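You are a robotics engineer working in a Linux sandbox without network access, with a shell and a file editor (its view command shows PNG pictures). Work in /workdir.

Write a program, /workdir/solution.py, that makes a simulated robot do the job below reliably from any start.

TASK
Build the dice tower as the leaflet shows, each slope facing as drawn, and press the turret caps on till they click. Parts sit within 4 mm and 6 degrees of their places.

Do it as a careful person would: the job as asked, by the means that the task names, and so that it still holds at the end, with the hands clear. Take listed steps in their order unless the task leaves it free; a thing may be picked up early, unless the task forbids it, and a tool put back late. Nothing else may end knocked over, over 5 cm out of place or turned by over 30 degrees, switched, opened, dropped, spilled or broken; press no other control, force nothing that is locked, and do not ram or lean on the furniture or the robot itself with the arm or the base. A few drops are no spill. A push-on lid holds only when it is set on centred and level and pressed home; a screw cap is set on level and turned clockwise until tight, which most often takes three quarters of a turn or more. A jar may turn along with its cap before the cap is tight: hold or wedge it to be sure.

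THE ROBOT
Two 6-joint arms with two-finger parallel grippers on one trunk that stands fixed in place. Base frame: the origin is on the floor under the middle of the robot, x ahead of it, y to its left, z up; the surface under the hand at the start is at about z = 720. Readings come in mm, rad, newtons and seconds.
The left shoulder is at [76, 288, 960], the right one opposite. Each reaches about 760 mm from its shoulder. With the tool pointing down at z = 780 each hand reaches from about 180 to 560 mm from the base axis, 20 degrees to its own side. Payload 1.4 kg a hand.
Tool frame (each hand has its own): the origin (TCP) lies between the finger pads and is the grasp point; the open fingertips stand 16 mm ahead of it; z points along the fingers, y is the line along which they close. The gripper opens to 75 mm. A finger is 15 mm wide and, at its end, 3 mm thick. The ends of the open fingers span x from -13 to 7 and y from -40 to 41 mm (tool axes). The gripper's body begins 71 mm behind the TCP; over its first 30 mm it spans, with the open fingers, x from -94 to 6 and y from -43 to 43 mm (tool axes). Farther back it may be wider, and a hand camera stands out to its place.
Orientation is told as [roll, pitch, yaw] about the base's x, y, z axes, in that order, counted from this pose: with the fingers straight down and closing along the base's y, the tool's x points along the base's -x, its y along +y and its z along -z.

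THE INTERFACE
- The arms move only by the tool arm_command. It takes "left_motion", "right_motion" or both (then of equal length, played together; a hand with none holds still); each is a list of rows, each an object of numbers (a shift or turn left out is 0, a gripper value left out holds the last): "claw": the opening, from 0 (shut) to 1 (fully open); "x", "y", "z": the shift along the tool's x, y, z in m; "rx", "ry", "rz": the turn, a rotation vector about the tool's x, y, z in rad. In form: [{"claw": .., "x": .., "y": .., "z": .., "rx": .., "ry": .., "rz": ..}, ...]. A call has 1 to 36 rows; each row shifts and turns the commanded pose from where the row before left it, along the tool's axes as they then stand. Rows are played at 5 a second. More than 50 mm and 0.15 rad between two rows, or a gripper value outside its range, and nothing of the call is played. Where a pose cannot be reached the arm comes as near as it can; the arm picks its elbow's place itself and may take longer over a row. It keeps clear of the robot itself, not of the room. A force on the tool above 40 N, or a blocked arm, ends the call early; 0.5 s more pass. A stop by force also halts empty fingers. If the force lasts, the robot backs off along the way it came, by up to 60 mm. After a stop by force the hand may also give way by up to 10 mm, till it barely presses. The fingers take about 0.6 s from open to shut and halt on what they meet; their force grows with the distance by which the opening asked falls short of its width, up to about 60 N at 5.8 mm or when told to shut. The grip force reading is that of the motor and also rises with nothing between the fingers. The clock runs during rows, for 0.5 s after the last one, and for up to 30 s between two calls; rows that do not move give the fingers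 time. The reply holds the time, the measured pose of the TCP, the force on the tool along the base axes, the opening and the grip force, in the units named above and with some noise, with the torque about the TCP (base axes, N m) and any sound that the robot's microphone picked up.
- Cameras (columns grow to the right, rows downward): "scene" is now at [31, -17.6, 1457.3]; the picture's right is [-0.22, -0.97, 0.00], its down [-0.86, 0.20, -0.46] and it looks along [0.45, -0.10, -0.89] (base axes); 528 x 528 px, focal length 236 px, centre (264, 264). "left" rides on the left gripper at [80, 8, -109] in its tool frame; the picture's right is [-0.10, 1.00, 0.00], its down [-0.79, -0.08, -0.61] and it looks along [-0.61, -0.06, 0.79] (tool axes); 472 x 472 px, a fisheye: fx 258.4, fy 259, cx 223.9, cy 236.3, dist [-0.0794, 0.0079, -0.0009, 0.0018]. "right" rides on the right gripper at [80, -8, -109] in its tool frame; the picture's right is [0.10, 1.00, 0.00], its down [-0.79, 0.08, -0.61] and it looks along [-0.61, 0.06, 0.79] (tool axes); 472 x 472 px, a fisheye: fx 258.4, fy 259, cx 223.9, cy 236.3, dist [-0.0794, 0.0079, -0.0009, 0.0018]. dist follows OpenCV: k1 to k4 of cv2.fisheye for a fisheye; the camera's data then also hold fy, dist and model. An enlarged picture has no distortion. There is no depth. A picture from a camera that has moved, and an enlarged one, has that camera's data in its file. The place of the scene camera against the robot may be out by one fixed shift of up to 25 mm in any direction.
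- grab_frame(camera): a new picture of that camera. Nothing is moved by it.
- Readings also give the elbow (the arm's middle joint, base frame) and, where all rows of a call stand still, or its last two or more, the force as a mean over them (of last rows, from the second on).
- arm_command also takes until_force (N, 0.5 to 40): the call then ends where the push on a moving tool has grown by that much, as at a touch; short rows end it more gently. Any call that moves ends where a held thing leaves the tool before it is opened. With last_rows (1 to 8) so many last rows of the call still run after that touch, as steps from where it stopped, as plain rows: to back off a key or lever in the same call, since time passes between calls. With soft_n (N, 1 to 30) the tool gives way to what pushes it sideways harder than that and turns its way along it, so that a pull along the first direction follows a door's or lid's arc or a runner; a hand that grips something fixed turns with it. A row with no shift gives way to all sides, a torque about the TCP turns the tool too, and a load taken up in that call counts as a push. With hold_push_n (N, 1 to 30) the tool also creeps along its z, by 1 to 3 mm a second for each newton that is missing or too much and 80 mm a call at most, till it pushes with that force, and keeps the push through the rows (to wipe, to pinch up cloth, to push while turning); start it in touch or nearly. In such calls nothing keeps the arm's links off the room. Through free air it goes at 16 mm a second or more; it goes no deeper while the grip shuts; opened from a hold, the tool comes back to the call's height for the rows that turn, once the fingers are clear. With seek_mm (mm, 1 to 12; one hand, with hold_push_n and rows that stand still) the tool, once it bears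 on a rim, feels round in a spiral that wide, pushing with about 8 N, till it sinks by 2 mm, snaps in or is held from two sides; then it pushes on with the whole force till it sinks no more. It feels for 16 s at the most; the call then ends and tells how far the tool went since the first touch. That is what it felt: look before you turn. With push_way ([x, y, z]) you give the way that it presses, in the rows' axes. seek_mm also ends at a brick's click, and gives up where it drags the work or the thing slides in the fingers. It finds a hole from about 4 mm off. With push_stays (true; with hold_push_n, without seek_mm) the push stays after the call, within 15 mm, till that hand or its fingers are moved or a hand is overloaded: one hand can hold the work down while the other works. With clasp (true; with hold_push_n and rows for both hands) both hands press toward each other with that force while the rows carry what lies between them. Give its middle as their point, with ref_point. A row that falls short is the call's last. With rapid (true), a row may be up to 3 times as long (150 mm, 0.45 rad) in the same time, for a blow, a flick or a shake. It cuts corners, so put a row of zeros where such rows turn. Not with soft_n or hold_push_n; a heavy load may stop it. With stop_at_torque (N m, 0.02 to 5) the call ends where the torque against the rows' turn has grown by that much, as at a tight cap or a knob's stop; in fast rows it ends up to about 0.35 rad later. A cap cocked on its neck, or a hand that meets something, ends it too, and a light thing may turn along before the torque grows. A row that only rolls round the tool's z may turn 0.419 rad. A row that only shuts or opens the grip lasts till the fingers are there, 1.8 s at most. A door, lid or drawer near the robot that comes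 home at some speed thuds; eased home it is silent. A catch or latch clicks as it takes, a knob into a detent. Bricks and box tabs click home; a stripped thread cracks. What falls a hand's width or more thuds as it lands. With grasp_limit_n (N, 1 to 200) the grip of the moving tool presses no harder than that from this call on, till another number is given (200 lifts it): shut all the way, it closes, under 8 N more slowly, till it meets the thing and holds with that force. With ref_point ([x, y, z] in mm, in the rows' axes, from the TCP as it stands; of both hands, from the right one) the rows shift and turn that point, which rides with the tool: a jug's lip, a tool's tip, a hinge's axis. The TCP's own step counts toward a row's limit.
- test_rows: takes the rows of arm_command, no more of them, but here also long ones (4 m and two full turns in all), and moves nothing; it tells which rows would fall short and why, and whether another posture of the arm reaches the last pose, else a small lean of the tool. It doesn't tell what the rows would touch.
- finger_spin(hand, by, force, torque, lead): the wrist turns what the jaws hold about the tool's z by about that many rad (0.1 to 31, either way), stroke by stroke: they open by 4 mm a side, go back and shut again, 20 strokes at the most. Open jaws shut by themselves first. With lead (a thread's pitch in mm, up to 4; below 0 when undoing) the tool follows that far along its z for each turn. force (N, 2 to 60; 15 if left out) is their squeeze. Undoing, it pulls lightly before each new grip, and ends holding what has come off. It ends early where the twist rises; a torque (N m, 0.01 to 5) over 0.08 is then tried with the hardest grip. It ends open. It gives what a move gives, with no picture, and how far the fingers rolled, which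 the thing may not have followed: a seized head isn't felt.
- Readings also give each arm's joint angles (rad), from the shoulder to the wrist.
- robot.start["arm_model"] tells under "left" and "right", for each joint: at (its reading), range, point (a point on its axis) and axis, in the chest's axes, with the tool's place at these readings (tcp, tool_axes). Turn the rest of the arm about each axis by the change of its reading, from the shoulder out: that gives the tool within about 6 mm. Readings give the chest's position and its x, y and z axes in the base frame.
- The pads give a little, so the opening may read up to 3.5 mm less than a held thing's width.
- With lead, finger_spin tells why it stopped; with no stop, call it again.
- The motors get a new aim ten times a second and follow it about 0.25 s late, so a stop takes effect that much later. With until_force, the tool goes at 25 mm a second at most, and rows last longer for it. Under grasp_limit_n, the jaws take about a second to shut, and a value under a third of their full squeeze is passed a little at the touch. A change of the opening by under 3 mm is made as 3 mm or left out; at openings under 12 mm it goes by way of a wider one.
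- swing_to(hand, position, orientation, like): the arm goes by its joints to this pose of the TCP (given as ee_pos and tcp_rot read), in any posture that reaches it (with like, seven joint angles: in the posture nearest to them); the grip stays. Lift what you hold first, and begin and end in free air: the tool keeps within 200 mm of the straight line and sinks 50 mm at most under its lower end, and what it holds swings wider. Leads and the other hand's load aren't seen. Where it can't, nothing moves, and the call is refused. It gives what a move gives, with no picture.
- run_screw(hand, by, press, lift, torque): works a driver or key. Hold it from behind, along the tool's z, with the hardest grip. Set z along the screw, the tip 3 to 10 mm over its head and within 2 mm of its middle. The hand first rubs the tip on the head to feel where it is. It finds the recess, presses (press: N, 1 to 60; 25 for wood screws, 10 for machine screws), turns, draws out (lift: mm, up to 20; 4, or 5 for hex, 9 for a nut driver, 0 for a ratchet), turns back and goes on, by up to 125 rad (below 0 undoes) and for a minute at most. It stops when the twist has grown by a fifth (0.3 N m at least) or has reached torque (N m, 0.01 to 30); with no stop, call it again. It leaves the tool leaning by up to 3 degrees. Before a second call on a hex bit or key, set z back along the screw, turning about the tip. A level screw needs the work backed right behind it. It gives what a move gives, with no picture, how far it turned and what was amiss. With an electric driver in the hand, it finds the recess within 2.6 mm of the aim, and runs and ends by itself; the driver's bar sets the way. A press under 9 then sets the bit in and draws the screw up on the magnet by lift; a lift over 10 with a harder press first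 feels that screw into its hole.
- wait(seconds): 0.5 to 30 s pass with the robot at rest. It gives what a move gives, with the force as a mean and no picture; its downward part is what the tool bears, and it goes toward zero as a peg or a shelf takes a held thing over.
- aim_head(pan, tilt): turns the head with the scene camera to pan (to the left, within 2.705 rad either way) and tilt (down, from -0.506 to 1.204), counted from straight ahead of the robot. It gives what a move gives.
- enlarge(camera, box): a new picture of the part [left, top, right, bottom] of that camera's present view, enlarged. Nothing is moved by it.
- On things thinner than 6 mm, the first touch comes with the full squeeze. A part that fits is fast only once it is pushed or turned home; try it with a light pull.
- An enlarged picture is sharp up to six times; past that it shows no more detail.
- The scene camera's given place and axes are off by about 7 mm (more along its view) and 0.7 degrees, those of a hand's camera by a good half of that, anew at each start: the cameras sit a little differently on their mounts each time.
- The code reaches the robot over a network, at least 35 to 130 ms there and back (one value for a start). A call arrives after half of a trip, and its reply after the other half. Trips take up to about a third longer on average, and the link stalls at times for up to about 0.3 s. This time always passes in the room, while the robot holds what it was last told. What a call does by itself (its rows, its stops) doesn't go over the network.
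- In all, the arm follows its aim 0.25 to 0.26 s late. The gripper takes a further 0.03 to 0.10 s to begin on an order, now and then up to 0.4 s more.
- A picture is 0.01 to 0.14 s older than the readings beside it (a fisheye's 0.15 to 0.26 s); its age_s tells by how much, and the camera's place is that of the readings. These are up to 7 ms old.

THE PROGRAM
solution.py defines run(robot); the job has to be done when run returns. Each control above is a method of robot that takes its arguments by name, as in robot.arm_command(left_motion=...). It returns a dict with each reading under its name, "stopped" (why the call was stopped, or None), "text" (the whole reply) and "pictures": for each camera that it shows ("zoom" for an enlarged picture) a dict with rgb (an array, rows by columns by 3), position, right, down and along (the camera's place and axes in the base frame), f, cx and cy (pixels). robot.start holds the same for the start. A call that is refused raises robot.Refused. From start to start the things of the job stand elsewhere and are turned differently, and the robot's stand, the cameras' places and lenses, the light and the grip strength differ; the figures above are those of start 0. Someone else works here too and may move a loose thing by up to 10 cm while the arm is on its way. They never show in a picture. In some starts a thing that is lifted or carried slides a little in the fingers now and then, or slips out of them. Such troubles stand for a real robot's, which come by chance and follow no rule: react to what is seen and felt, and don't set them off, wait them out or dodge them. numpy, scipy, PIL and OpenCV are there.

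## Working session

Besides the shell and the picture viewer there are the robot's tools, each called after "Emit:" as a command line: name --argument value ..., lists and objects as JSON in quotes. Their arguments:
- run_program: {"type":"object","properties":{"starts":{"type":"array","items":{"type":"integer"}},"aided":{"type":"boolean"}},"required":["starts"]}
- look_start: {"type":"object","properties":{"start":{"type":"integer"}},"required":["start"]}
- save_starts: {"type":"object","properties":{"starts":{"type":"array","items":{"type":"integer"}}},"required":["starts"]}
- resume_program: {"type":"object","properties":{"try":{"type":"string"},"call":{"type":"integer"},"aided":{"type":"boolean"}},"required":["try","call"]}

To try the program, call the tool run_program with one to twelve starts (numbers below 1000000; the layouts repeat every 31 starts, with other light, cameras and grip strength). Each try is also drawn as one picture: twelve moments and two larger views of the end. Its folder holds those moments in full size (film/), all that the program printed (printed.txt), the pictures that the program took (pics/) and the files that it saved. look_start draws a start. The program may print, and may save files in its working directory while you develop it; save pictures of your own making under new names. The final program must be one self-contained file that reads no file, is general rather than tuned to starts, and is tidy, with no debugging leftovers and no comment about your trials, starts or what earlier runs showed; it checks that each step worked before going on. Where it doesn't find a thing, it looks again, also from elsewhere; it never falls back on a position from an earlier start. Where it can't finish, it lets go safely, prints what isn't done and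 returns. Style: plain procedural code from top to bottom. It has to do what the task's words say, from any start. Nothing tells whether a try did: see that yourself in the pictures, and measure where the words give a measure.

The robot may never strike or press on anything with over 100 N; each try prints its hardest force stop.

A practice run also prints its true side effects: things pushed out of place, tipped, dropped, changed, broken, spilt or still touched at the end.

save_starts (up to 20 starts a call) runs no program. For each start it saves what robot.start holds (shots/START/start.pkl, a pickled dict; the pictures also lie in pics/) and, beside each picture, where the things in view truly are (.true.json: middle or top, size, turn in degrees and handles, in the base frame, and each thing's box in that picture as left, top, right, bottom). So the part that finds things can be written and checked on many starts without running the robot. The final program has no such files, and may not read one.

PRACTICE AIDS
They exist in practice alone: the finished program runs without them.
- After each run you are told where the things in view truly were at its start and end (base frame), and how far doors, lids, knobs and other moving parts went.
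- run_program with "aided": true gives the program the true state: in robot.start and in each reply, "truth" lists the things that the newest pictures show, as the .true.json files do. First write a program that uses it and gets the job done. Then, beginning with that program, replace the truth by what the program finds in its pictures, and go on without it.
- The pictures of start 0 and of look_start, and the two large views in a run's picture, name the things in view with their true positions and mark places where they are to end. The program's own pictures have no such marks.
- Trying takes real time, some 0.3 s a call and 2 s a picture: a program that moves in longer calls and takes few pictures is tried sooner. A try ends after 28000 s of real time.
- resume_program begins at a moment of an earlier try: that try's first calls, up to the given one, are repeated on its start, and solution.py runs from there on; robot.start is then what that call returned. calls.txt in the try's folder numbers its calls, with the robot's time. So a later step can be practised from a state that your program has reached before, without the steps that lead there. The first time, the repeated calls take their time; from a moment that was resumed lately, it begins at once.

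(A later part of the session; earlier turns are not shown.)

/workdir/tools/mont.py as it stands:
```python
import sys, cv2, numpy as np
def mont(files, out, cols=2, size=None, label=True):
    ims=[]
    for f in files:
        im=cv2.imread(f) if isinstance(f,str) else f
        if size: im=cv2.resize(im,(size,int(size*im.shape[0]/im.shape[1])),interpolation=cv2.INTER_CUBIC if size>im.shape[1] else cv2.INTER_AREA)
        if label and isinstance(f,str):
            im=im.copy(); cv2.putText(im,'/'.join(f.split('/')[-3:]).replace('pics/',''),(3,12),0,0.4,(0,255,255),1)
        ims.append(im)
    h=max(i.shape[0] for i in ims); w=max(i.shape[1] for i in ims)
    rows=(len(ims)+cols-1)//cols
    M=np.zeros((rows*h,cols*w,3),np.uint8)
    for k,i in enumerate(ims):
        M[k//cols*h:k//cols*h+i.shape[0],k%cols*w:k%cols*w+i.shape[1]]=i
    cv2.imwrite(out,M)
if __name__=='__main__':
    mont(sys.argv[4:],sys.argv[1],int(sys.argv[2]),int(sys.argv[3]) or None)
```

```bash
cd /workdir && cat src/9_job.py
```

```text
# ---------------------------------------------------------------- taking and setting down

def even_weights(upright=1.0, span=25.0):
    """How much an error counts along and about the room's axes."""
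    return np.diag([1, 1, upright, 25, 25, span])


def find_in_fingers(arm):
    """Sees how the held part lies, which may have slid or swung between the pads; tells whether it shows."""
    part, pad, fits = arm.held, shift(0, 0, PAD), []
    view, screens = hand_view(arm, moved(part.pose, KINDS[part.kind].model.corners), 15), screens_besides(part)
    for swung, doubt in ((0, 2), (0, 6), (-0.2, 4), (0.2, 4), (-0.4, 4), (0.4, 4)):
        pose = hand_pose(arm) @ pad @ turn(Y, swung) @ inverse(pad) @ arm.grip
        fits.append(identify([view], part.kind, pose, doubt, 1.25 * doubt, screens, 0.25, 1))
        if fits[-1][1] > 0.7:
            break
    pose, quality = max(fits, key=lambda item: item[1] + 0.05 * (item is fits[0]))
    if quality > 0.45:
        set_pose(part, pose)
        arm.grip = inverse(hand_pose(arm)) @ pose
    return quality > 0.45


def check_grip(arm):
    part, before = arm.held, arm.grip
    if not find_in_fingers(arm):
        raise Trouble(f"the {part.kind} does not show in the fingers")
    if not near(part.kind, before, arm.grip, 7, 7):
        raise Replan


def sight_for_taking(arm, part, planned, *doubts):
    if not look_at_part(arm, part, *doubts):
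        raise Trouble(f"the {part.kind} is not where it was")
    if not near(part.kind, planned, part.pose, 16, 16):
        raise Replan


def take(arm, part, grasp, tool):
    """Takes a part with the tool at the given pose, and lifts it free. The hand pauses where the room gets narrow."""
    planned, held_at = part.pose, inverse(part.pose) @ tool
    narrow, wide = openings(grasp.width)
    others = [thing for thing in obstacles(arm) if thing is not part]
    room = [room_at(arm, part.kind, grasp, tool, part.rise, gap, others) for gap in (narrow, wide)]
    set_fingers(arm, wide if room[1] > min(4, room[0] - 0.5) else narrow)
    travel(arm, joints_for(arm, lifted(tool, part.rise)))
    sight_for_taking(arm, part, planned, (4, 4, 3), 1 if part.racked else 3, 0.035)
    line_up(arm, lifted(part.pose @ held_at, part.rise), (0, 0, PAD), even_weights(0.3), 2.5)
    heights = np.arange(0, part.rise, 3)
    joints = joints_for(arm, np.array([lifted(part.pose @ held_at, height) for height in heights]))
    tight = heights[clearance(arm, joints, arm.gap, obstacles(arm), floor=False) < 6.5]
    for height, pace in [(tight.max() + 3, 14), (0, 6)] if len(tight) else [(0, 10)]:
        glide(arm, lifted(part.pose @ held_at, height or 1.5), pace, free=height > 0)
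        sight_for_taking(arm, part, planned, 1.5, 0.7 if part.racked else 1.5)
        line_up(arm, lifted(part.pose @ held_at, height), (0, 0, PAD), even_weights(0.4 if height else 0.8), 1.1)
    set_fingers(arm, 0)
    if not max(grasp.width - 4, EMPTY) < arm.gap < grasp.width + 3:
        raise Trouble(f"the fingers have missed the {part.kind}")
    arm.held, arm.grip, part.home = part, inverse(held_at), part.pose
    rise, part.rise, part.racked = part.rise, KINDS[part.kind].rise, False
    glide(arm, lifted(hand_pose(arm), rise), 10, free=False)
    check_grip(arm)


def let_go(arm, rise):
    """Takes all strain off the arm, opens the fingers and draws them up."""
    arm.held = None
    follow(arm, [joints_now(arm)], free=False)
    set_fingers(arm, openings(arm.gap + 1.5)[0])
    glide(arm, lifted(hand_pose(arm), rise), free=False)


def same_turn(kind, pose, like):
    """The pose of a part, turned in the way that looks the same and comes nearest to another pose."""
    turned = pose @ spins(KINDS[kind].folds)
    return untwisted(kind, turned[np.einsum("nij,ij->n", turned[:, :3, :3], like[:3, :3]).argmax()], like)


def lower_onto(arm, pose, rise):
    """Sets the held part down at a pose from right above it, and lets go."""
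    goal = same_turn(arm.held.kind, pose, arm.held.pose) @ inverse(arm.grip)
    glide(arm, lifted(goal, 9))
    line_up(arm, lifted(goal, 7), arm.grip[:3, 3], np.diag([0.3, 0.3, 0.5, 50, 50, 20]), 1.3)
    glide(arm, lifted(goal, -5), 4, free=False)
    let_go(arm, rise)


def set_down(arm, place, tool):
    part = arm.held
    travel(arm, joints_for(arm, lifted(tool, place.rise)))
    check_grip(arm)
    lower_onto(arm, place.pose, place.rise)
    if not look_at_part(arm, part, (3, 3, 2), 3):
        raise Trouble(f"the {part.kind} does not stand as it was set down")
    part.sure = True


def put_back(arm):
    """Sets the held part down where it was taken from."""
    part = arm.held
    travel(arm, joints_for(arm, lifted(part.home, part.rise) @ inverse(arm.grip)))
    lower_onto(arm, part.home, part.rise)
    part.sure = part.kind == "base"


def drag(part):
    """Presses the shut fingers on a part that cannot be taken, and draws it toward open ground within reach."""
    dice, others = world.dice, [thing for thing in world.things if thing is not part]
    spots, ways = moved(part.pose, KINDS[part.kind].model.spots[:300]), 60 * spins(16)[:, :3, 0]
    top = spots[spots[:, 2] > spots[:, 2].max() - 3]
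    point = top[length(top - middle_of(part)).argmin()]
    room = np.mean([distances(spots + 3 * UP + share * ways[:, None], others, 40).min(1) for share in (0.2, 0.5, 1)], 0)
    way = ways[(room - length(point + ways - (380, 0, TABLE)) / 8 + dice.uniform(0, 5, len(ways))).argmax()]
    tools = turn(Z, dice.uniform(-np.pi, np.pi, 200)) @ turn(Y, np.linspace(0, 0.9, 200) * dice.choice(SIGNS, 200)) @ DOWN
    tools[:, :3, 3] = point - 16 * tools[:, :3, 2]
    for tool, arm in product(tools, world.arms):
        poses = np.array([lifted(tool, 50), tool, shift(*way / 2) @ tool, shift(*way) @ tool, shift(*way + 50 * UP) @ tool])
        joints = joints_for(arm, poses)
        if leeway(arm, joints).min() > 0.05 and clearance(arm, joints, 0, others, floor=False).min() > 3:
            park(other(arm))
            set_fingers(arm, 0)
            travel(arm, joints[0])
            glide(arm, lifted(tool, 6), 10)
            line_up(arm, lifted(tool, 6), (0, 0, 16), even_weights(0.3), 1.5)
            for pose in poses[1], poses[3]:
                glide(arm, pose, 5, beyond=strain(arm, joints[2], -7 * UP, (0, 0, 16)), free=False)
            glide(arm, poses[4], free=False)
            part.pose, part.sure = shift(*way) @ part.pose, False
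            return survey()
    raise Trouble(f"no way to take the {part.kind}")


# ---------------------------------------------------------------- building a part in

def post_watch(arm, step):
    """Brings the other hand to where its camera sees best how the held part meets its seat."""
    part, edges = arm.held, KINDS[step.kind].model.edges
    seat = same_turn(part.kind, the_base().pose @ step.seat, part.pose)
    hovering, lower = lifted(seat, step.entries[-1] + 4), edges[edges[:, 2] < 30]
    tools = np.array([hovering, seat]) @ inverse(arm.grip)
    marks = moved(hovering, lower[::len(lower) // 30 + 1])
    marks = np.vstack([marks, marks[::2] * (1, 1, 0) + (hovering[2, 3] - 3) * UP])
    postures = [joints for joints in joints_for(arm, tools) if leeway(arm, joints) > -0.1]
    watch(other(arm), part, marks, moved(tools[0], arm.mount[:3, 3]), postures)


def look_at_work(arm, part, point):
    """Fits a part and the tower together, in the pictures of all three cameras.

    Gives the views and how well the part fits.
    """
    base, parts, radius = the_base(), built_in(), max(KINDS[part.kind].model.radius + 15, 80)
    views = [hand_view(arm, point, radius), hand_view(other(arm), point, radius, 2.5, 0.5), head_view(point, 130, 2.5, 0.3)]
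    stand = hinge(base.pose, point, 2.0, 0.5)
    tower = [body(KINDS["base"].model, stand)] + [
        body(KINDS[thing.kind].model, stand + hinge(thing.seat, thing.seat[:3, 3], 0.3, 0.4)) for thing in parts]
    work = body(KINDS[part.kind].model, hinge(part.pose, middle_of(part), 2.0, 2.0))
    screens = screens_besides(base, part, *parts)
    for view, loose in zip(views, (stand[0], views[1].chain[0], views[2].chain[0])):
        search([view], tower, loose, screens + [work], 2000)
    search(views, [work], work.chain[0], screens + tower)
    fit(views, tower + [work], screens, (4, 3, 2, 2))
    if np.average([item.agree for item in tower], weights=[item.count + 1 for item in tower]) < 0.45:
        raise Trouble("the tower is not where it was")
    for thing, fitted in zip(parts, tower[1:]):
        thing.seat = chained(fitted.chain[2:])
        if fitted.count > 200 and fitted.agree < 0.25:
            thing.step, thing.sure = None, False
            raise Trouble(f"the {thing.kind} has left its place")
    set_pose(base, chained(stand))
    part.pose = untwisted(part.kind, chained(work.chain), part.pose)
    for view in views:
        view.chain = [link(chained(view.chain))]
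    return views, work.agree


def entry_pose(step, part, height):
    """The pose for a part at a height over its seat, allowing for how the posts that guide it lean."""
    nominal = np.array([(x, y, 167.0) for x, y in step.guides])
    lean = np.eye(4)
    if len(nominal):
        tops = np.array([moved(post.seat, (0, 0, 159)) for post in all_of("post")])
        tops = tops[length(tops - nominal[:, None]).argmin(1)]
        a, b = ((points - points.mean(0)) @ (1, 1j, 0) for points in (nominal, tops))
        lean = shift(*tops.mean(0)[:2]) @ turn(Z, np.angle(np.vdot(a, b) + 1)) @ shift(*-nominal.mean(0)[:2])
    return same_turn(part.kind, the_base().pose @ lean @ lifted(step.seat, height), part.pose)


def height_over(step, part):
    return moved(inverse(the_base().pose), part.pose[:3, 3])[2] - step.seat[2, 3]


def hover_at(arm, step, entry, within):
    """Lines the held part up just over an entry, such that turning the shoulder alone leads it in."""
    part = arm.held
    for _ in range(4):
        if look_at_work(arm, part, entry_pose(step, part, entry)[:3, 3])[1] < 0.45:
            raise Trouble(f"the {part.kind} is not in the fingers as it was")
        arm.grip = inverse(hand_pose(arm)) @ part.pose
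        joints, foot = joints_for(arm, entry_pose(step, part, entry) @ inverse(arm.grip)), arm.grip[:3, 3]
        if leeway(arm, joints) < -0.01:
            raise Trouble(f"the {arm.name} arm cannot hold the {part.kind} over its place")
        sink = jacobian(arm, joints, foot)[:3, 1]
        goal = tool_pose(arm, joints + np.eye(6)[1] * 3.5 / sink[2])
        weights = even_weights(0.25, max(step.span, 4))
        weights[:2, 2] = -sink[:2] / sink[2]
        far = length(moved(goal, foot) - part.pose[:3, 3])
        if far > 12:
            glide(arm, lifted(goal, 2), 10)
        error = line_up(arm, goal, foot, weights, within if far < 12 else max(within, 1.3))
        if far < 4 and error < 2 * within:
            break
    return sink[2]


def push_on(arm, force, point):
    """Pushes with a force from where the tool is."""
    follow(arm, [joints_now(arm)], beyond=strain(arm, joints_now(arm), np.array(force, float), point), free=False)


def lower_to(arm, step, height):
    """Slides the held part down to a height over its seat, and eases it on where it sticks. Tells if it got there."""
    part, stalls = arm.held, 0
    while stalls < 3:
        before = height_over(step, part)
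        if before < height + (2 if height == 0 else 3):
            return True
        next_height = max(before - 30, height - (3 if height == 0 else 0))
        glide(arm, entry_pose(step, part, next_height) @ inverse(arm.grip), 7, free=False)
        if before - height_over(step, part) < max(0.3 * (before - next_height), 1):
            stalls += 1
            for angle in np.arange(4) * np.pi / 2 + stalls * np.pi / 4:
                push_on(arm, (1.8 * np.cos(angle), 1.8 * np.sin(angle), -4 - 2 * stalls), arm.grip[:3, 3])
                if height_over(step, part) < max(before - 4, height + 2):
                    break
    return False


def press_cap(arm, step, clicks):
    """Presses harder and harder till there is a further click."""
    for force in (6, 11, 16, 21, 26, 31):
        if world.clicks == clicks:
            push_on(arm, (0, 0, -force), arm.grip[:3, 3])
    return world.clicks > clicks or height_over(step, arm.held) < 1.5


def slide_in(arm, step):
    """Leads the held part through its entries and down to its seat. Tells if it got there."""
    clicks = world.clicks
    for entry, then in zip(step.entries, [height + 8 for height in step.entries[1:]] + [0]):
        sink = hover_at(arm, step, entry, step.within if then == 0 else 1.3)
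        depth = height_over(step, arm.held) - entry + 5
        follow(arm, joints_now(arm) - np.outer(eased(3), np.eye(6)[1]) * depth / sink, free=False)
        if step.kind == "cap":
            return lower_to(arm, step, 4) and press_cap(arm, step, clicks)
        if not lower_to(arm, step, then):
            return False
    push_on(arm, (0, 0, -6), arm.grip[:3, 3])
    return True


def note_if_seated(part, step):
    """Notes a part as built in if it lies in its place; tells whether it does."""
    seat = inverse(the_base().pose) @ part.pose
    if near(part.kind, step.seat, seat, 3, 4.5):
        part.step, part.seat = step, seat
    return part.step is step


def check_seat(arm, part, step):
    """Looks whether a part that has been let go sits in its place, if need be again from elsewhere."""
    seat = same_turn(part.kind, step.seat, inverse(the_base().pose) @ part.pose)
    for again in (False, True):
        if again:
            watch(arm, part, marks_on(part), (hand_pose(other(arm)) @ other(arm).mount)[:3, 3], [joints_now(other(arm))])
        views, quality = look_at_work(arm, part, middle_of(part))
        seated = body(KINDS[part.kind].model, hinge(the_base().pose @ seat, middle_of(part), 0.4, 0.4))
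        fit(views, [seated], screens_besides(part), (3, 2, 2))
        if seated.agree > quality - 0.02:
            part.pose, quality = chained(seated.chain), seated.agree
        if quality > 0.45 and note_if_seated(part, step):
            return
    raise Trouble(f"the {part.kind} does not sit right")


def build_in(arm, place, tool):
    part, step = arm.held, place.step
    travel(arm, joints_for(arm, shift(*place.aside, place.rise) @ tool))
    check_grip(arm)
    post_watch(arm, step)
    for _ in range(3):
        if slide_in(arm, step):
            break
        glide(arm, lifted(hand_pose(arm), step.entries[0] + 14 - height_over(step, part)), 8, free=False)
    else:
        raise Trouble(f"the {part.kind} does not go into its place")
    part.rise = place.rise
    let_go(arm, min(place.rise, 153 - step.seat[2, 3] if step.kind in ("ramp", "chute") else 70) + 10)
    check_seat(arm, part, step)


# ---------------------------------------------------------------- the job

def hop(parts, goals):
    """Moves the first of the parts that can be taken one hop toward one of the goals; tells whether it is there."""
    for part in parts:
        holder = holder_of(part)
        if not holder and not part.sure:
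            look_closely(part)
            raise Replan
        if not holder and not part.racked:
            set_pose(part, settled(part.kind, part.pose, 5))
        plan = plan_hop(part, goals, stages_for(part))
        if plan:
            break
        if holder:
            put_back(holder)
            raise Replan
    else:
        lying = [part for part in parts if not part.racked and part.kind != "base" and middle_of(part)[2] < TABLE + 42]
        if not lying:
            raise Trouble(f"no way to take the {parts[0].kind}")
        drag(lying[0])
        raise Replan
    arm, grasp, start, place, end = plan
    try:
        park(other(arm))
        if not holder:
            take(arm, part, grasp, start)
        (build_in if place.step else set_down)(arm, place, end)
    except Trouble:
        part.failures.append(arm.name)
        part.sure = part.racked or part.kind == "base"
        raise
    return place in goals


def back_off(arm):
    """After trouble: strikes off a part that has fallen, opens the fingers unless they hold one, and rises clear."""
    if arm.held and arm.gap < EMPTY:
        part, arm.held = arm.held, None
        if part.kind == "base":
            set_pose(part, shift(*part.pose[:2, 3], TABLE) @ turn(Z, heading(part.pose)))
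        else:
            world.things.remove(part)
    if arm.held:
        find_in_fingers(arm)
    elif EMPTY < arm.gap < OPEN - 10:
        set_fingers(arm, openings(arm.gap)[0])
    for _ in range(8):
        higher = lifted(hand_pose(arm), 25)
        room = clearance(arm, joints_now(arm)[None], arm.gap, obstacles(arm), arm.held)[0]
        if room > 18 or leeway(arm, joints_for(arm, higher)) < 0:
            break
        glide(arm, higher, free=False)


def building_site():
    """The best place for the base where both arms reach every seat, and the parts that are in its way."""
    sites = np.array([shift(x, y) @ turn(Z, yaw) for x, y, yaw in product(
        (340, 360, 380, 400, 420), range(-170, 20, 20), (-0.35, -0.22, -0.08))])
    found = []
    for pose in set_on_table("base", sites):
        there = [new_thing("base", pose)]
        in_the_way = [part for part in loose_parts()
                      if distances(moved(part.pose, KINDS[part.kind].model.corners), there, 99).min() < 45]
        work = sum(10 if part.racked else 1 for part in in_the_way) + 0.7 * (not near("base", the_base().pose, pose, 20, 7))
        awkward = length((pose[:2, 3] - (380, -75)) / 70) + abs(heading(pose) + 0.22) * 3
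        found.append((work + awkward, pose, in_the_way))
    if not found:
        raise Trouble("there is no level place to build on")
    return min(found, key=lambda item: item[0])[1:]


def ready_base():
    """Tells whether the base stands free on the building site; if not, makes one hop toward that."""
    base, held = the_base(), next((arm.held for arm in world.arms if arm.held), None)
    world.site, in_the_way = building_site()
    if near("base", base.pose, world.site, 20, 7) and (held.kind == STEPS[0].kind if held else not in_the_way):
        return True
    part = held or (in_the_way + [base])[0]
    if part is base:
        hop([base], [place_at(world.site, KINDS["base"].rise)])
    else:
        hop([part], [place for place in free_places(part, 200, 45) if min(
            length(place.pose[:2, 3] - arm.root[:2, 3]) for arm in world.arms) < 400][:30])
    return False


def do_step():
    """One hop toward having the first open step done; tells whether it is."""
    if not built_in() and not ready_base():
        return False
    step = open_steps()[0]
    for arm in world.arms:
        if arm.held and arm.held.kind != step.kind:
            put_back(arm)
    parts = [part for part in all_of(step.kind) if not part.step]
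    if not parts:
        hunt(step.kind)
        return False
    if any(part.sure and not holder_of(part) and note_if_seated(part, step) for part in parts):
        return True
    seat = seat_place(step, the_base().pose)
    parts.sort(key=lambda part: (len(part.failures) // 2, length(middle_of(part) - seat.pose[:3, 3])))
    begun = [part for part in parts if holder_of(part)] + [part for part in parts if near(step.kind, seat.pose, part.pose, 40, 30)]
    return hop(begun[:1] or parts, [seat])


def persist():
    """Works at the next step till it is done, and takes stock anew after each trouble."""
    troubles, upset = 0, False
    for _ in range(36):
        try:
            if upset:
                for arm in world.arms:
                    back_off(arm)
                survey()
                upset = False
            if do_step():
                return
        except Replan:
            continue
        except (Trouble, ValueError) as trouble:
            troubles, upset = troubles + 1, True
            if troubles > 8:
                raise Trouble(trouble)
            print(f"Trying again: {trouble}.")
    raise Trouble("no progress")


def withdraw(arm):
    """Sets down what the hand still holds, and takes it clear of the tower."""
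    try:
        if open_steps():
            back_off(arm)
        if arm.held:
            put_back(arm)
        park(arm)
    except Trouble as trouble:
        print(f"The {arm.name} hand is not clear: {trouble}.")


def set_up(robot):
    world.robot, world.lenses, world.dice = robot, robot.start["pictures"], np.random.default_rng(0)
    world.arms = [new_arm("left", 1), new_arm("right", -1)]
    world.things, world.mirages, world.boards, world.clicks = [new_thing("mast", shift(0, 0, TABLE))], [], [], 0
    world.grasps = {kind: grasps_of(kind) for kind in HOLDS}
    note(robot.start)
    for arm in world.arms:
        arm.mount = inverse(hand_pose(arm)) @ camera_pose(world.lenses[arm.name])
    for arm in world.arms:
        aim_afresh(arm)


def run(robot):
    set_up(robot)
    try:
        get_bearings()
        for _ in range(2 * len(STEPS)):
            if open_steps():
                persist()
    except Trouble as trouble:
        print(f"Stopped: {trouble}.")
    for arm in world.arms:
        withdraw(arm)
    if open_steps():
        print(f"Not built in: {', '.join(step.kind for step in open_steps())}.")
    else:
        print("The tower is built.")
```

```bash
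cd /workdir; ls tools; cat tools/tail.py; cat tools/build.py; cat tools/ed.py; ls; nproc; free -g
```

```text
body.py
build.py
dry.py
dry2.py
dry3.py
ed.py
ins.py
lg.py
m1.py
m2.py
m3.py
m4.py
m5.py
m6.py
meas.py
mont.py
names.py
rp.py
show
sol.py
tail.py
top.py
topv.py
tru.py
import pickle, time, traceback, os
OPT = dict(m.split('=') for m in MODE if '=' in m)
D = Record(n=0, t=0.0, depth=0, trace=open('trace.txt', 'w', buffering=1), states={}, last=None, t0=time.time(), readings=[])
def say(*a): D.trace.write('%4d %6.1f %s%s\n' % (D.n, D.t, ' ' * D.depth, ' '.join(str(x) for x in a)))
def fmt(v, k=1): return '[' + ' '.join('%.*f' % (k, x) for x in np.ravel(v)) + ']'
class Logged:
    def __init__(self, robot): self.robot = robot; self.start = robot.start; self.Refused = robot.Refused
    def __getattr__(self, name):
        def call(**kw):
            r = getattr(self.robot, name)(**kw); D.n += 1
            if 'time' in r:
                D.t = r['time']; D.last = r
                D.readings.append((D.n, name, {k: v for k, v in r.items() if k not in ('pictures', 'text', 'truth')}, [a.aim for a in getattr(world, 'arms', [])]))
                odd = {k: v for k, v in r.items() if not k.startswith(('left', 'right', 'chest', 'head', 'time', 'text', 'pictures', 'truth')) and v is not None}
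                odd.update({i: l for i, l in enumerate(r['text'].split('\n')) if not l.startswith(('left_', 'right_', 'chest', 'head', 'time')) and 'joints allow' not in l and l.strip() and l not in getattr(D, 'told', ())})
                D.told = getattr(D, 'told', set()) | {l for l in odd.values() if isinstance(l, str) and not any(w in l for w in ('click', 'thud', 'sound', 'stop'))}
                if odd: say('!!', str(odd)[:200])
            if r.get('truth'): D.truth = r['truth']; D.readings.append((D.n, 'truth', D.truth, None))
            return r
        return call
def state(*extra):
    return pickle.dumps((D.n, {k: v for k, v in world.__dict__.items() if k not in ('robot', 'lenses', 'grasps')}, extra))
def flat(x):
    if isinstance(x, Record): return ('R', {k: flat(v) for k, v in x.__dict__.items()}, id(x))
    if isinstance(x, (list, tuple)): return ('L' if isinstance(x, list) else 'T', [flat(v) for v in x])
    return ('V', x)
def unflat(x, seen):
    if x[0] == 'R':
        if x[2] not in seen: seen[x[2]] = Record(); seen[x[2]].__dict__.update({k: unflat(v, seen) for k, v in x[1].items()})
        return seen[x[2]]
    if x[0] in 'LT': return (list if x[0] == 'L' else tuple)(unflat(v, seen) for v in x[1])
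    return x[1]
def snap(name, args):
    w = Record(**{k: v for k, v in world.__dict__.items() if k not in ('robot', 'lenses', 'grasps')})
    with open('states.pkl', 'ab') as f: pickle.dump((D.n, D.t, name, getattr(D, 'step', -1), flat([w, list(args)])), f)
def brief(x):
    if isinstance(x, Record):
        if hasattr(x, 'side'): return x.name
        if hasattr(x, 'failures'): return '%s@%s' % (x.kind, fmt([*x.pose[:3, 3], np.degrees(heading(x.pose)), np.degrees(np.arccos(min(x.pose[2, 2], 1)))], 0))
        if hasattr(x, 'entries'): return 'step%d' % [i for i, s in enumerate(STEPS) if s.kind == x.kind and np.allclose(s.seat, x.seat)][0]
        if hasattr(x, 'aside'): return 'place%s' % fmt([*x.pose[:3, 3], np.degrees(heading(x.pose))], 0)
        if hasattr(x, 'width'): return 'grasp%s' % fmt([*moved(x.pose, (0, 0, PAD)), x.width], 0)
        return ''
    if isinstance(x, np.ndarray) and x.shape == (4, 4): return 'T%s' % fmt([*x[:3, 3], np.degrees(np.arccos(np.clip(-x[2, 2], -1, 1)))], 0)
    if isinstance(x, (float, np.floating)): return '%.2f' % x
    if isinstance(x, (bool, np.bool_, int, str)): return str(x)
    if isinstance(x, tuple): return ' '.join(brief(v) for v in x)
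    return ''
def hook(name, before=True, after=None, keep=False):
    inner = globals()[name]
    def outer(*a, **k):
        if name == 'do_step': D.step = STEPS.index(open_steps()[0])
        if keep: snap(name, a)
        if before: say(name, brief(a), D.step if name == 'do_step' else '')
        D.depth += 1; t0 = time.process_time(); n0 = D.n; p0 = [x.pose.copy() for x in a if hasattr(x, 'failures')]
        try: r = inner(*a, **k)
        except (Trouble, Replan, ValueError) as e:
            if not hasattr(e, 'told'): e.told = True; say('RAISE', name, repr(e), traceback.format_exc() if isinstance(e, ValueError) else '')
            raise
        finally: D.depth -= 1
        told = after and after(r, a, Record(cpu=time.process_time() - t0, calls=D.n - n0, p0=p0))
        if told not in (None, ''): say('=', name, told)
        return r
    globals()[name] = outer
def change(a, b): s = to_step(inverse(a) @ b); return fmt(b[:3, 3] - a[:3, 3]) + fmt(np.degrees(a[:3, :3] @ s[3:]))
for name in ('take', 'set_down', 'build_in', 'survey', 'back_off', 'hunt', 'look_closely', 'drag', 'put_back', 'check_seat', 'find_tower', 'let_go', 'post_watch', 'hover_at', 'first_survey'): hook(name, keep=name in ('survey', 'post_watch', 'hunt', 'look_closely', 'drag', 'check_seat'))
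hook('do_step', keep=True)
hook('plan_hop', False, lambda r, a, i: 'None ' + brief(a[0]) if r is None else brief(r) + ' q' + fmt(joints_for(r[0], r[2]), 2) + fmt(joints_for(r[0], r[4]), 2) + ' cpu %.1f' % i.cpu, True)
hook('line_up', False, lambda r, a, i: '%.2f in %d' % (r, i.calls))
hook('lower_to', True, lambda r, a, i: '%s h %.1f' % (r, height_over(a[1], a[0].held)))
hook('push_on', False, lambda r, a, i: fmt(a[1]) + ' z %.1f F' % hand_pose(a[0])[2, 3] + fmt(D.last[a[0].name + '_contact_force']) + (' h %.1f' % height_over(open_steps()[0], a[0].held) if a[0].held else ''))
hook('set_fingers', False, lambda r, a, i: '%.1f -> %.1f' % (a[1], a[0].gap))
hook('route', False, lambda r, a, i: '%s %d cpu %.1f' % (a[0].name, len(r), i.cpu))
hook('sight_base', False, lambda r, a, i: bool(r))
hook('calibrate_arms', False, lambda r, a, i: ' '.join(fmt(x.offsets * 1e3, 0) for x in world.arms))
hook('search_table', False, lambda r, a, i: ' '.join(brief(t) for t in loose_parts()) + ' cpu %.1f' % i.cpu)
_identify, _fit, _follow = identify, fit, follow
def identify(*a, **k):
    r = _identify(*a, **k); D.q = getattr(D, 'q', [])[-1:] + [r[1]]; return r
def fit(views, bodies, *a, **k):
    _fit(views, bodies, *a, **k); D.fit = ' '.join('%.0f/%d' % (b.agree * 100, b.count) for b in bodies)
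def follow(arm, path, *a, **k):
    r = _follow(arm, path, *a, **k)
    if OPT.get('moves'): say('.', arm.name, len(path), 'miss', fmt(hand_pose(arm)[:3, 3] - tool_pose(arm, np.array(path[-1]))[:3, 3]), fmt((joints_now(arm) - path[-1]) * 1e3, 0))
    return r
NAMES = {'dice tower base':'base','dice ramp':'ramp','dice chute':'chute','corner post':'post','wall panel':'wall','window panel':'window','gate panel':'gate','tower crown':'crown','end fence':'fence','turret cap':'cap'}
def vs_truth(part):
    c = [np.array(t['centre']) for t in getattr(D, 'truth', []) if NAMES.get(t.get('name')) == part.kind and 'centre' in t]
    return ' vs truth ' + fmt(min((middle_of(part) - x for x in c), key=length)) if c else ''
hook('look_at_part', False, lambda r, a, i: '%s q %.2f %s tilt %.1f' % (r, D.q[-1], change(i.p0[0], a[1].pose), np.degrees(np.arccos(min(a[1].pose[2, 2], 1)))) + vs_truth(a[1]), True)
hook('find_in_fingers', False, lambda r, a, i: '%s q %.2f grip %s' % (r, D.q[-1], fmt(to_step(a[0].grip) * (1, 1, 1, 57.3, 57.3, 57.3))) + vs_truth(a[0].held), True)
hook('note_if_seated', False, lambda r, a, i: '%s %s' % (r, D.fit) if r or D.depth > 1 else '')
hook('look_at_work', False, lambda r, a, i: '%s d %s in base %s cpu %.1f' % (D.fit, change(i.p0[0], a[1].pose), fmt(to_step(inverse(the_base().pose) @ a[1].pose) * (1, 1, 1, 57.3, 57.3, 57.3)), i.cpu) + vs_truth(a[1]), True)
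_run, _open_steps, _persist, _set_up, _get_bearings = run, open_steps, persist, set_up, get_bearings
D.order = eval('list(%s)' % OPT.get('steps', 'range(17)'))
def open_steps():
    left = _open_steps(); return [STEPS[k] for k in D.order if STEPS[k] in left]
def persist():
    try: _persist()
    except Trouble as e:
        if not OPT.get('skip') or open_steps()[0].kind not in ('fence', 'cap', *PANELS): raise
        print('skipping', e); D.order.remove(STEPS.index(open_steps()[0]))
        for arm in world.arms: withdraw(arm)
def resumed(robot):
    folder, n = OPT['resume'].split(':'); folder = '/workdir/runs/' + folder
    world.lenses = pickle.load(open(folder + '/lenses.pkl', 'rb')); world.grasps = {kind: grasps_of(kind) for kind in HOLDS}; world.robot = robot
    with open(folder + '/states.pkl', 'rb') as f:
        while True:
            s = pickle.load(f)
            if s[0] == int(n) and s[2] == 'do_step': break
    world.__dict__.update(unflat(s[4], {})[0].__dict__); D.n, D.t = s[0], s[1]
    for part in built_in(): part.step = min(STEPS, key=lambda k: (k.kind != part.kind, length(k.seat[:3, 3] - part.seat[:3, 3])))
def set_up(robot):
    (resumed if 'resume' in OPT else _set_up)(robot); pickle.dump(world.lenses, open('lenses.pkl', 'wb'))
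def get_bearings():
    if 'resume' not in OPT: _get_bearings()
#EXTRA
def run(robot):
    try: _run(Logged(robot))
    except Exception: print(traceback.format_exc()[-700:]); say(traceback.format_exc())
    finally:
        pickle.dump(D.readings, open('readings.pkl', 'wb')); print('calls', D.n, 'sim', D.t, 'real %.0f cpu %.0f' % (time.time() - D.t0, time.process_time()))
import glob,sys
def source(): return ''.join(open(f).read() for f in sorted(glob.glob('/workdir/src/[0-9]*.py')))
if __name__=='__main__':
    s=source()
    if len(sys.argv)>1: s+='\n\nMODE=%r\n'%sys.argv[1:]+open('/workdir/tools/tail.py').read().replace('#EXTRA',''.join(open('/workdir/tools/%s.py'%a[6:]).read() for a in sys.argv if a.startswith('extra=')))
    open('/workdir/solution.py','w').write(s); print(s.count('\n'),'lines')
def sub(f,a,b,n=1):
    import glob
    f=glob.glob('/workdir/src/%s*.py'%f)[0] if len(f)<3 else f
    s=open(f).read(); assert s.count(a)>=1,(f,a); assert n==0 or s.count(a)==n,(f,a,s.count(a)); open(f,'w').write(s.replace(a,b))
def func(f,name,new):
    import glob,re
    f=glob.glob('/workdir/src/%s*.py'%f)[0]; s=open(f).read()
    m=re.search(r'^def %s\(.*?(?=^\S|\Z)'%name,s,re.S|re.M); m=re.search(r'^def %s\(.*?(?=\n\n\n|\n\Z)'%name,s,re.S|re.M); assert m,name
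    s=s[:m.start()]+new.strip('\n')+s[m.end():] if new.strip() else s[:m.start()]+s[m.end()+3:]
    open(f,'w').write(s)
dev
pics
runs
shots
solution.py
src
start0
tools
v
2
               total        used        free      shared  buff/cache   available
Mem:               3           0           3           0           0           3
Swap:              0           0           0
```

```bash
cd /workdir && cat tools/sol.py; cat tools/show; cat tools/dry2.py; ls tries | tail -50
```

```text
import os; os.environ['OPENBLAS_NUM_THREADS']='1'
import glob,pickle,time,sys,json
for _f in sorted(glob.glob('/workdir/src/[0-9]*.py')): exec(compile(open(_f).read(),_f,'exec'))
from mont import mont
np.set_printoptions(linewidth=200,suppress=True,precision=2)
def load(run): return {e['n']:e for e in pickle.load(open(f'/workdir/runs/{run}/log.pkl','rb'))}
def pic(e): return list(e['r']['pictures'].values())[0]
def draw(v,bodies,screens=(),scale=1,crop=None,im=None):
    if im is None: im=cv2.resize(np.ascontiguousarray(v.rgb[:,:,::-1]),None,fx=scale,fy=scale,interpolation=cv2.INTER_CUBIC)
    U=[]
    for b in bodies:
        i=seen_edges(v,b,[*bodies,*screens])
        if not len(i): continue
        u,n,_,_=trace(v,b,i); d,s=nearest_edge(v,u,n,2); U.append(u)
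        for p,dd,ss in zip((u+.5)*scale-.5,d,s):
            cv2.circle(im,(int(round(p[0]*8)),int(round(p[1]*8))),5,(0,255,0) if abs(dd)<0.9 and ss>0.03 else (255,0,255),-1,cv2.LINE_AA,3)
    if crop and U:
        U=np.vstack(U)*scale; lo=np.maximum(U.min(0)-crop,0).astype(int); hi=(U.max(0)+crop).astype(int); im=im[lo[1]:hi[1],lo[0]:hi[0]]
    return im
NAMES={'dice tower base':'base','dice ramp':'ramp','dice chute':'chute','corner post':'post','wall panel':'wall','window panel':'window','gate panel':'gate','tower crown':'crown','end fence':'fence','turret cap':'cap'}
def true_pose(t):
    k=NAMES[t['name']]; return k,shift(*t['centre'])@turn(Z,np.radians(t['yaw']))@shift(*-KINDS[k].model.middle)
def mosaic(L):
    T=[pic(e) for e in L.values() if e['tag']=='tile']; lo=np.min([(-t['cx'],-t['cy']) for t in T],0); hi=np.max([(528-t['cx'],528-t['cy']) for t in T],0)
    im=np.zeros((int(hi[1]-lo[1])+1,int(hi[0]-lo[0])+1,3),np.uint8)
    for t in T:
        M=np.array([[1,0,-t['cx']-lo[0]],[0,1,-t['cy']-lo[1]]]); cv2.warpAffine(t['rgb'],M,im.shape[1::-1],im,cv2.INTER_CUBIC,cv2.BORDER_TRANSPARENT)
    return {**T[0],'rgb':im,'cx':-lo[0],'cy':-lo[1]}
def load_world(st):
    d=pickle.load(open(f'/workdir/shots/world{st}.pkl','rb')); world.__dict__.update(d); world.things=[new_thing(t.kind,t.pose) for t in d['things']]+[new_thing('mast',shift(0,0,700))]
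    world.arms=[new_arm('left',1),new_arm('right',-1)]; world.dice=np.random.default_rng(0); world.mirages=[]; world.clicks=0
    for a in world.arms: a.reading=np.array([0.9*a.side,0.3,1.4,1.3,0,0]); a.mount=shift(80,8*a.side,-109)
    if not hasattr(world,'grasps'): world.grasps={k:grasps_of(k) for k in HOLDS}
def unflat(x, seen):
    if x[0] == 'R':
        if x[2] not in seen: seen[x[2]] = Record(); seen[x[2]].__dict__.update({k: unflat(v, seen) for k, v in x[1].items()})
        return seen[x[2]]
    if x[0] in 'LT': return (list if x[0] == 'L' else tuple)(unflat(v, seen) for v in x[1])
    return x[1]
def states(run):
    out=[]
    with open(f'/workdir/runs/{run}/states.pkl','rb') as f:
        while True:
            try: out.append(pickle.load(f))
            except EOFError: return out
class Replay:
    def __init__(s,run,n): s.run=run; s.n=n
    def enlarge(s,**k):
        s.n+=1; return {'pictures':{'zoom':saved_pic(s.run,s.n)}}
def saved_pic(run,n):
    calls=[int(l.split()[0]) for l in open(f'/workdir/runs/{run}/calls.txt') if 'enlarge' in l]
    files=sorted(glob.glob(f'/workdir/runs/{run}/pics/*_zoom.png'),key=lambda f:int(os.path.basename(f).split('_')[0]))
    p=files[calls.index(n)-len(calls)][:-4]; c=json.load(open(p+'.json')); c['rgb']=cv2.imread(p+'.png')[:,:,::-1].copy(); return c
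def restore(run,s):
    w,args=unflat(s[4],{}); world.__dict__.update(w.__dict__); world.robot=Replay(run,s[0]); world.lenses=pickle.load(open(f'/workdir/runs/{run}/lenses.pkl','rb'))
    if not hasattr(world,'grasps'): world.grasps={k:grasps_of(k) for k in HOLDS}
    return args
def state_at(run,n,name): return [s for s in states(run) if s[0]==n and s[2]==name][-1]
import builtins
LAST=Record(fit=None)
_fit0=fit
def fit(views,bodies,screens=(),*a,**k):
    _fit0(views,bodies,screens,*a,**k); LAST.fit=(views,bodies,screens); LAST.all=getattr(LAST,'all',[])[-30:]+[LAST.fit]
def overlays(f=None,scale=1.5):
    views,bodies,screens=f or LAST.fit; return [draw(v,bodies,screens,scale) for v in views]
#!/bin/bash
# show RUN a b [width]
awk -v a=$2 -v b=$3 '$1>=a && $1<=b' /workdir/runs/$1/trace.txt | grep -v '^ *[0-9]* *[0-9.]* *\. ' | grep -v "joints allow" | grep -v "= route" | sed 's/  */ /g; s/ cpu [0-9.]*//' | cut -c1-${4:-200}
from sol import *
def fake_hop(parts,goals):
    for part in parts:
        t0=time.process_time(); plan=plan_hop(part,goals,stages_for(part))
        if plan: break
    else: LOG.append('NONE:'+part.kind); raise Trouble
    arm,g,a,place,b=plan
    LOG.append('%s%s%s%.0f/%.0f'%(part.kind[:2],arm.name[0].upper(),'' if place in goals else '*',np.degrees(np.arccos(-a[2,2])),np.degrees(np.arccos(-b[2,2])))+('(%.0fs)'%(time.process_time()-t0) if time.process_time()-t0>3 else ''))
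    part.racked=False; set_pose(part,b@inverse(inverse(part.pose)@a))
    if place.step: note_if_seated(part,place.step)
    return place in goals
import sol; sol.hop=fake_hop
def prepare(st):
    load_world(st)
    for t in world.things: t.racked=t.kind in ('post','fence',*PANELS)
def until(k):
    for _ in range(80):
        if len(built_in())>=k: break
        do_step()
if __name__=='__main__':
    for st in eval(sys.argv[1]):
        prepare(st); LOG=[]
        try: until(int(sys.argv[2]))
        except Trouble as e: LOG.append('FAIL')
        print(st,'site',world.site[:2,3],'%.2f'%heading(world.site),' '.join(LOG),flush=True)ls: cannot access 'tries': No such file or directory
```

```bash
cd /workdir && ls runs | tr '\n' ' '; echo; grep -H "heard" runs/01[5-7]_*/trace.txt | sed 's/runs\///; s/trace.txt//; s/  */ /g' | cut -c1-110 | grep -v snap | head -40; echo; for r in runs/01[56]_*; do echo "$r: $(tail -n 12 $r/printed.txt | cut -c1-75 | sort | uniq -c | sort -rn | head -5 | tr '\n' '|' | sed 's/  */ /g; s/Trying again://g')"; done
```

```text
002_start1 003_start0 004_start11 005_start11 006_start11 006_start2 006_start8 007_start11 008_start3 008_start4 008_start6 009_start11 010_start0 011_start15 011_start2 011_start8 012_start0 012_start1 012_start2 012_start3 012_start4 012_start5 012_start6 012_start7 012_start8 012_start9 013_start0 013_start5 014_start0 014_start1 014_start2 014_start5 015_start0 016_start0 016_start1 016_start2 016_start3 016_start4 016_start5 016_start8 016_start9 017_start10 017_start11 017_start12 017_start13 017_start14 017_start15 017_start16 017_start17 017_start18 017_start19 018_start0 019_start0 
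016_start3/: 261 553.4 !! {'stopped': 'stopped in row 8 (right hand): the held thing left the tool; the comman
017_start14/: 983 1895.6 !! {'the left forearm leant on something, up to 14 N': '', 'heard': 'pop, pop, pop', 
017_start19/: 464 893.1 !! {'the right forearm leant on something, up to 23 N': '', 'heard': 'pop', 18: 'the r
017_start19/: 799 1625.8 !! {'heard': 'thud', 'hardest press of base, trunk or arm so far': '35 N', 21: 'heard

runs/015_start0:  1 5 +0.15: [-18.8 -7.9 -7.9] -0.15: [20.2 9.6 9.6] +0.35: [-32.5 -12.8 -1| 1 4 +0.15: [-19.1 -12.9 -12.9] -0.15: [21.1 17.5 17.5] +0.35: [-39.6 -16.2 -1| 1 3 +0.15: [-16.8 -2.5 -2.5] -0.15: [35.2 29.7 29.7] +0.35: [-17.9 -9.8 -| 1 2 +0.15: [-11.4 -11. -11. ] -0.15: [17. 14.9 14.9] +0.35: [-29.7 -30.5 -3| 1 1 +0.15: [-17.9 -17.4 -17.4] -0.15: [21.4 21.5 21.5] +0.35: [-15.8 -16.1 -1|
runs/016_start0:  6 no way to take the wall| 1 the wall does not sit right| 1 calls 673 sim 1194.3 real 3039 cpu 109| 1 Stopped no way to take the wall|
runs/016_start1:  3 the crown does not sit right| 2 the crown does not go into its place| 2 no way to take the crown| 1 the post does not sit right| 1 calls 1268 sim 2192.5 real 6193 cpu 188|
runs/016_start2:  3 no way to take the window| 2 the tower is not where it was| 1 the window is not in the fingers as it was| 1 the post is not where it was| 1 the post does not sit right|
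runs/016_start3:  7 no way to take the post| 1 the right arm was stopped: stopped in row 8 (right hand): the held thing le| 1 the left arm was stopped: stopped in row 11 (left hand): the held thing lef| 1 calls 360 sim 679.8 real 1573 cpu 78| 1 Stopped no way to take the post|
runs/016_start4:  6 the ramp is not where it was| 1 the right arm was stopped: stopped in row 9 (right hand): the held thing le| 1 the right arm was stopped: stopped in row 6 (right hand): the held thing le| 1 the left arm was stopped: stopped in row 7 (left hand): the held thing left| 1 calls 256 sim 530.2 real 1037 cpu 92|
runs/016_start5:  4 a crown is missing| 1 the wall does not sit right| 1 the right arm was stopped: stopped in row 7 (right hand): the held thing le| 1 the crown does not sit right| 1 the base is not to be seen|
runs/016_start8:  7 the post is not where it was| 2 the chute is not where it was| 1 the base is not where it was| 1 calls 427 sim 744.7 real 1614 cpu 89| 1 Stopped the post is not where it was|
runs/016_start9:  7 the chute is not where it was| 1 calls 112 sim 237.5 real 494 cpu 60| 1 Stopped the chute is not where it was|
```

```bash
cd /workdir && grep -H "left the tool\|held thing le" runs/01[4-7]_*/trace.txt | grep RAISE | sed 's/runs\///; s/trace.txt//; s/  */ /g' | cut -c1-130; echo; for s in 3 4 5; do grep -B6 "RAISE.*held thing le" runs/016_start$s/trace.txt | grep -v '^ *[0-9]* *[0-9.]* *\. ' | grep "take \|set_down\|build_in\|RAISE\|find_in" | sed 's/  */ /g' | cut -c1-120; done; cat runs/016_start3/calls.txt | sed -n 255,263p | cut -c1-200; ls runs/017_start10
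```

```text
016_start2/: 114 247.8 RAISE take Trouble('the left arm was stopped: stopped in row 8 (left hand): the held thing left the tool; t
016_start3/: 201 441.5 RAISE set_down Trouble('the left arm was stopped: stopped in row 11 (left hand): the held thing left the to
016_start3/: 262 554.3 RAISE build_in Trouble('the right arm was stopped: stopped in row 8 (right hand): the held thing left the t
016_start4/: 77 182.4 RAISE take Trouble('the left arm was stopped: stopped in row 7 (left hand): the held thing left the tool; th
016_start4/: 129 277.8 RAISE set_down Trouble('the right arm was stopped: stopped in row 6 (right hand): the held thing left the t
016_start4/: 183 380.5 RAISE take Trouble('the right arm was stopped: stopped in row 9 (right hand): the held thing left the tool;
016_start5/: 827 1540.3 RAISE take Trouble('the right arm was stopped: stopped in row 7 (right hand): the held thing left the tool
016_start8/: 136 286.1 RAISE take Trouble('the left arm was stopped: stopped in row 9 (left hand): the held thing left the tool; t

 199 437.0 set_down left place[559 216 720 -86] T[559 218 754 10]
 201 441.5 RAISE set_down Trouble('the left arm was stopped: stopped in row 11 (left hand): the held thing left the tool
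 260 550.8 build_in right place[438 -33 728 -13] T[437 -35 865 20]
 262 554.3 RAISE build_in Trouble('the right arm was stopped: stopped in row 8 (right hand): the held thing left the too
 77 182.4 RAISE take Trouble('the left arm was stopped: stopped in row 7 (left hand): the held thing left the tool; the 
 127 274.5 set_down right place[380 -70 720 -13] T[471 -32 748 0]
 129 277.8 RAISE set_down Trouble('the right arm was stopped: stopped in row 6 (right hand): the held thing left the too
 183 380.5 RAISE take Trouble('the right arm was stopped: stopped in row 9 (right hand): the held thing left the tool; t
 827 1540.3 RAISE take Trouble('the right arm was stopped: stopped in row 7 (right hand): the held thing left the tool; 
255 542.6 s arm_command
256 544.2 s arm_command
257 545.9 s arm_command
258 547.5 s arm_command
259 550.8 s arm_command
260 550.9 s enlarge
261 553.4 s arm_command
262 554.3 s swing_to
263 554.4 s enlarge
calls.txt
film
film.png
lenses.pkl
pics
printed.txt
readings.pkl
solution.py
states.pkl
trace.txt
```

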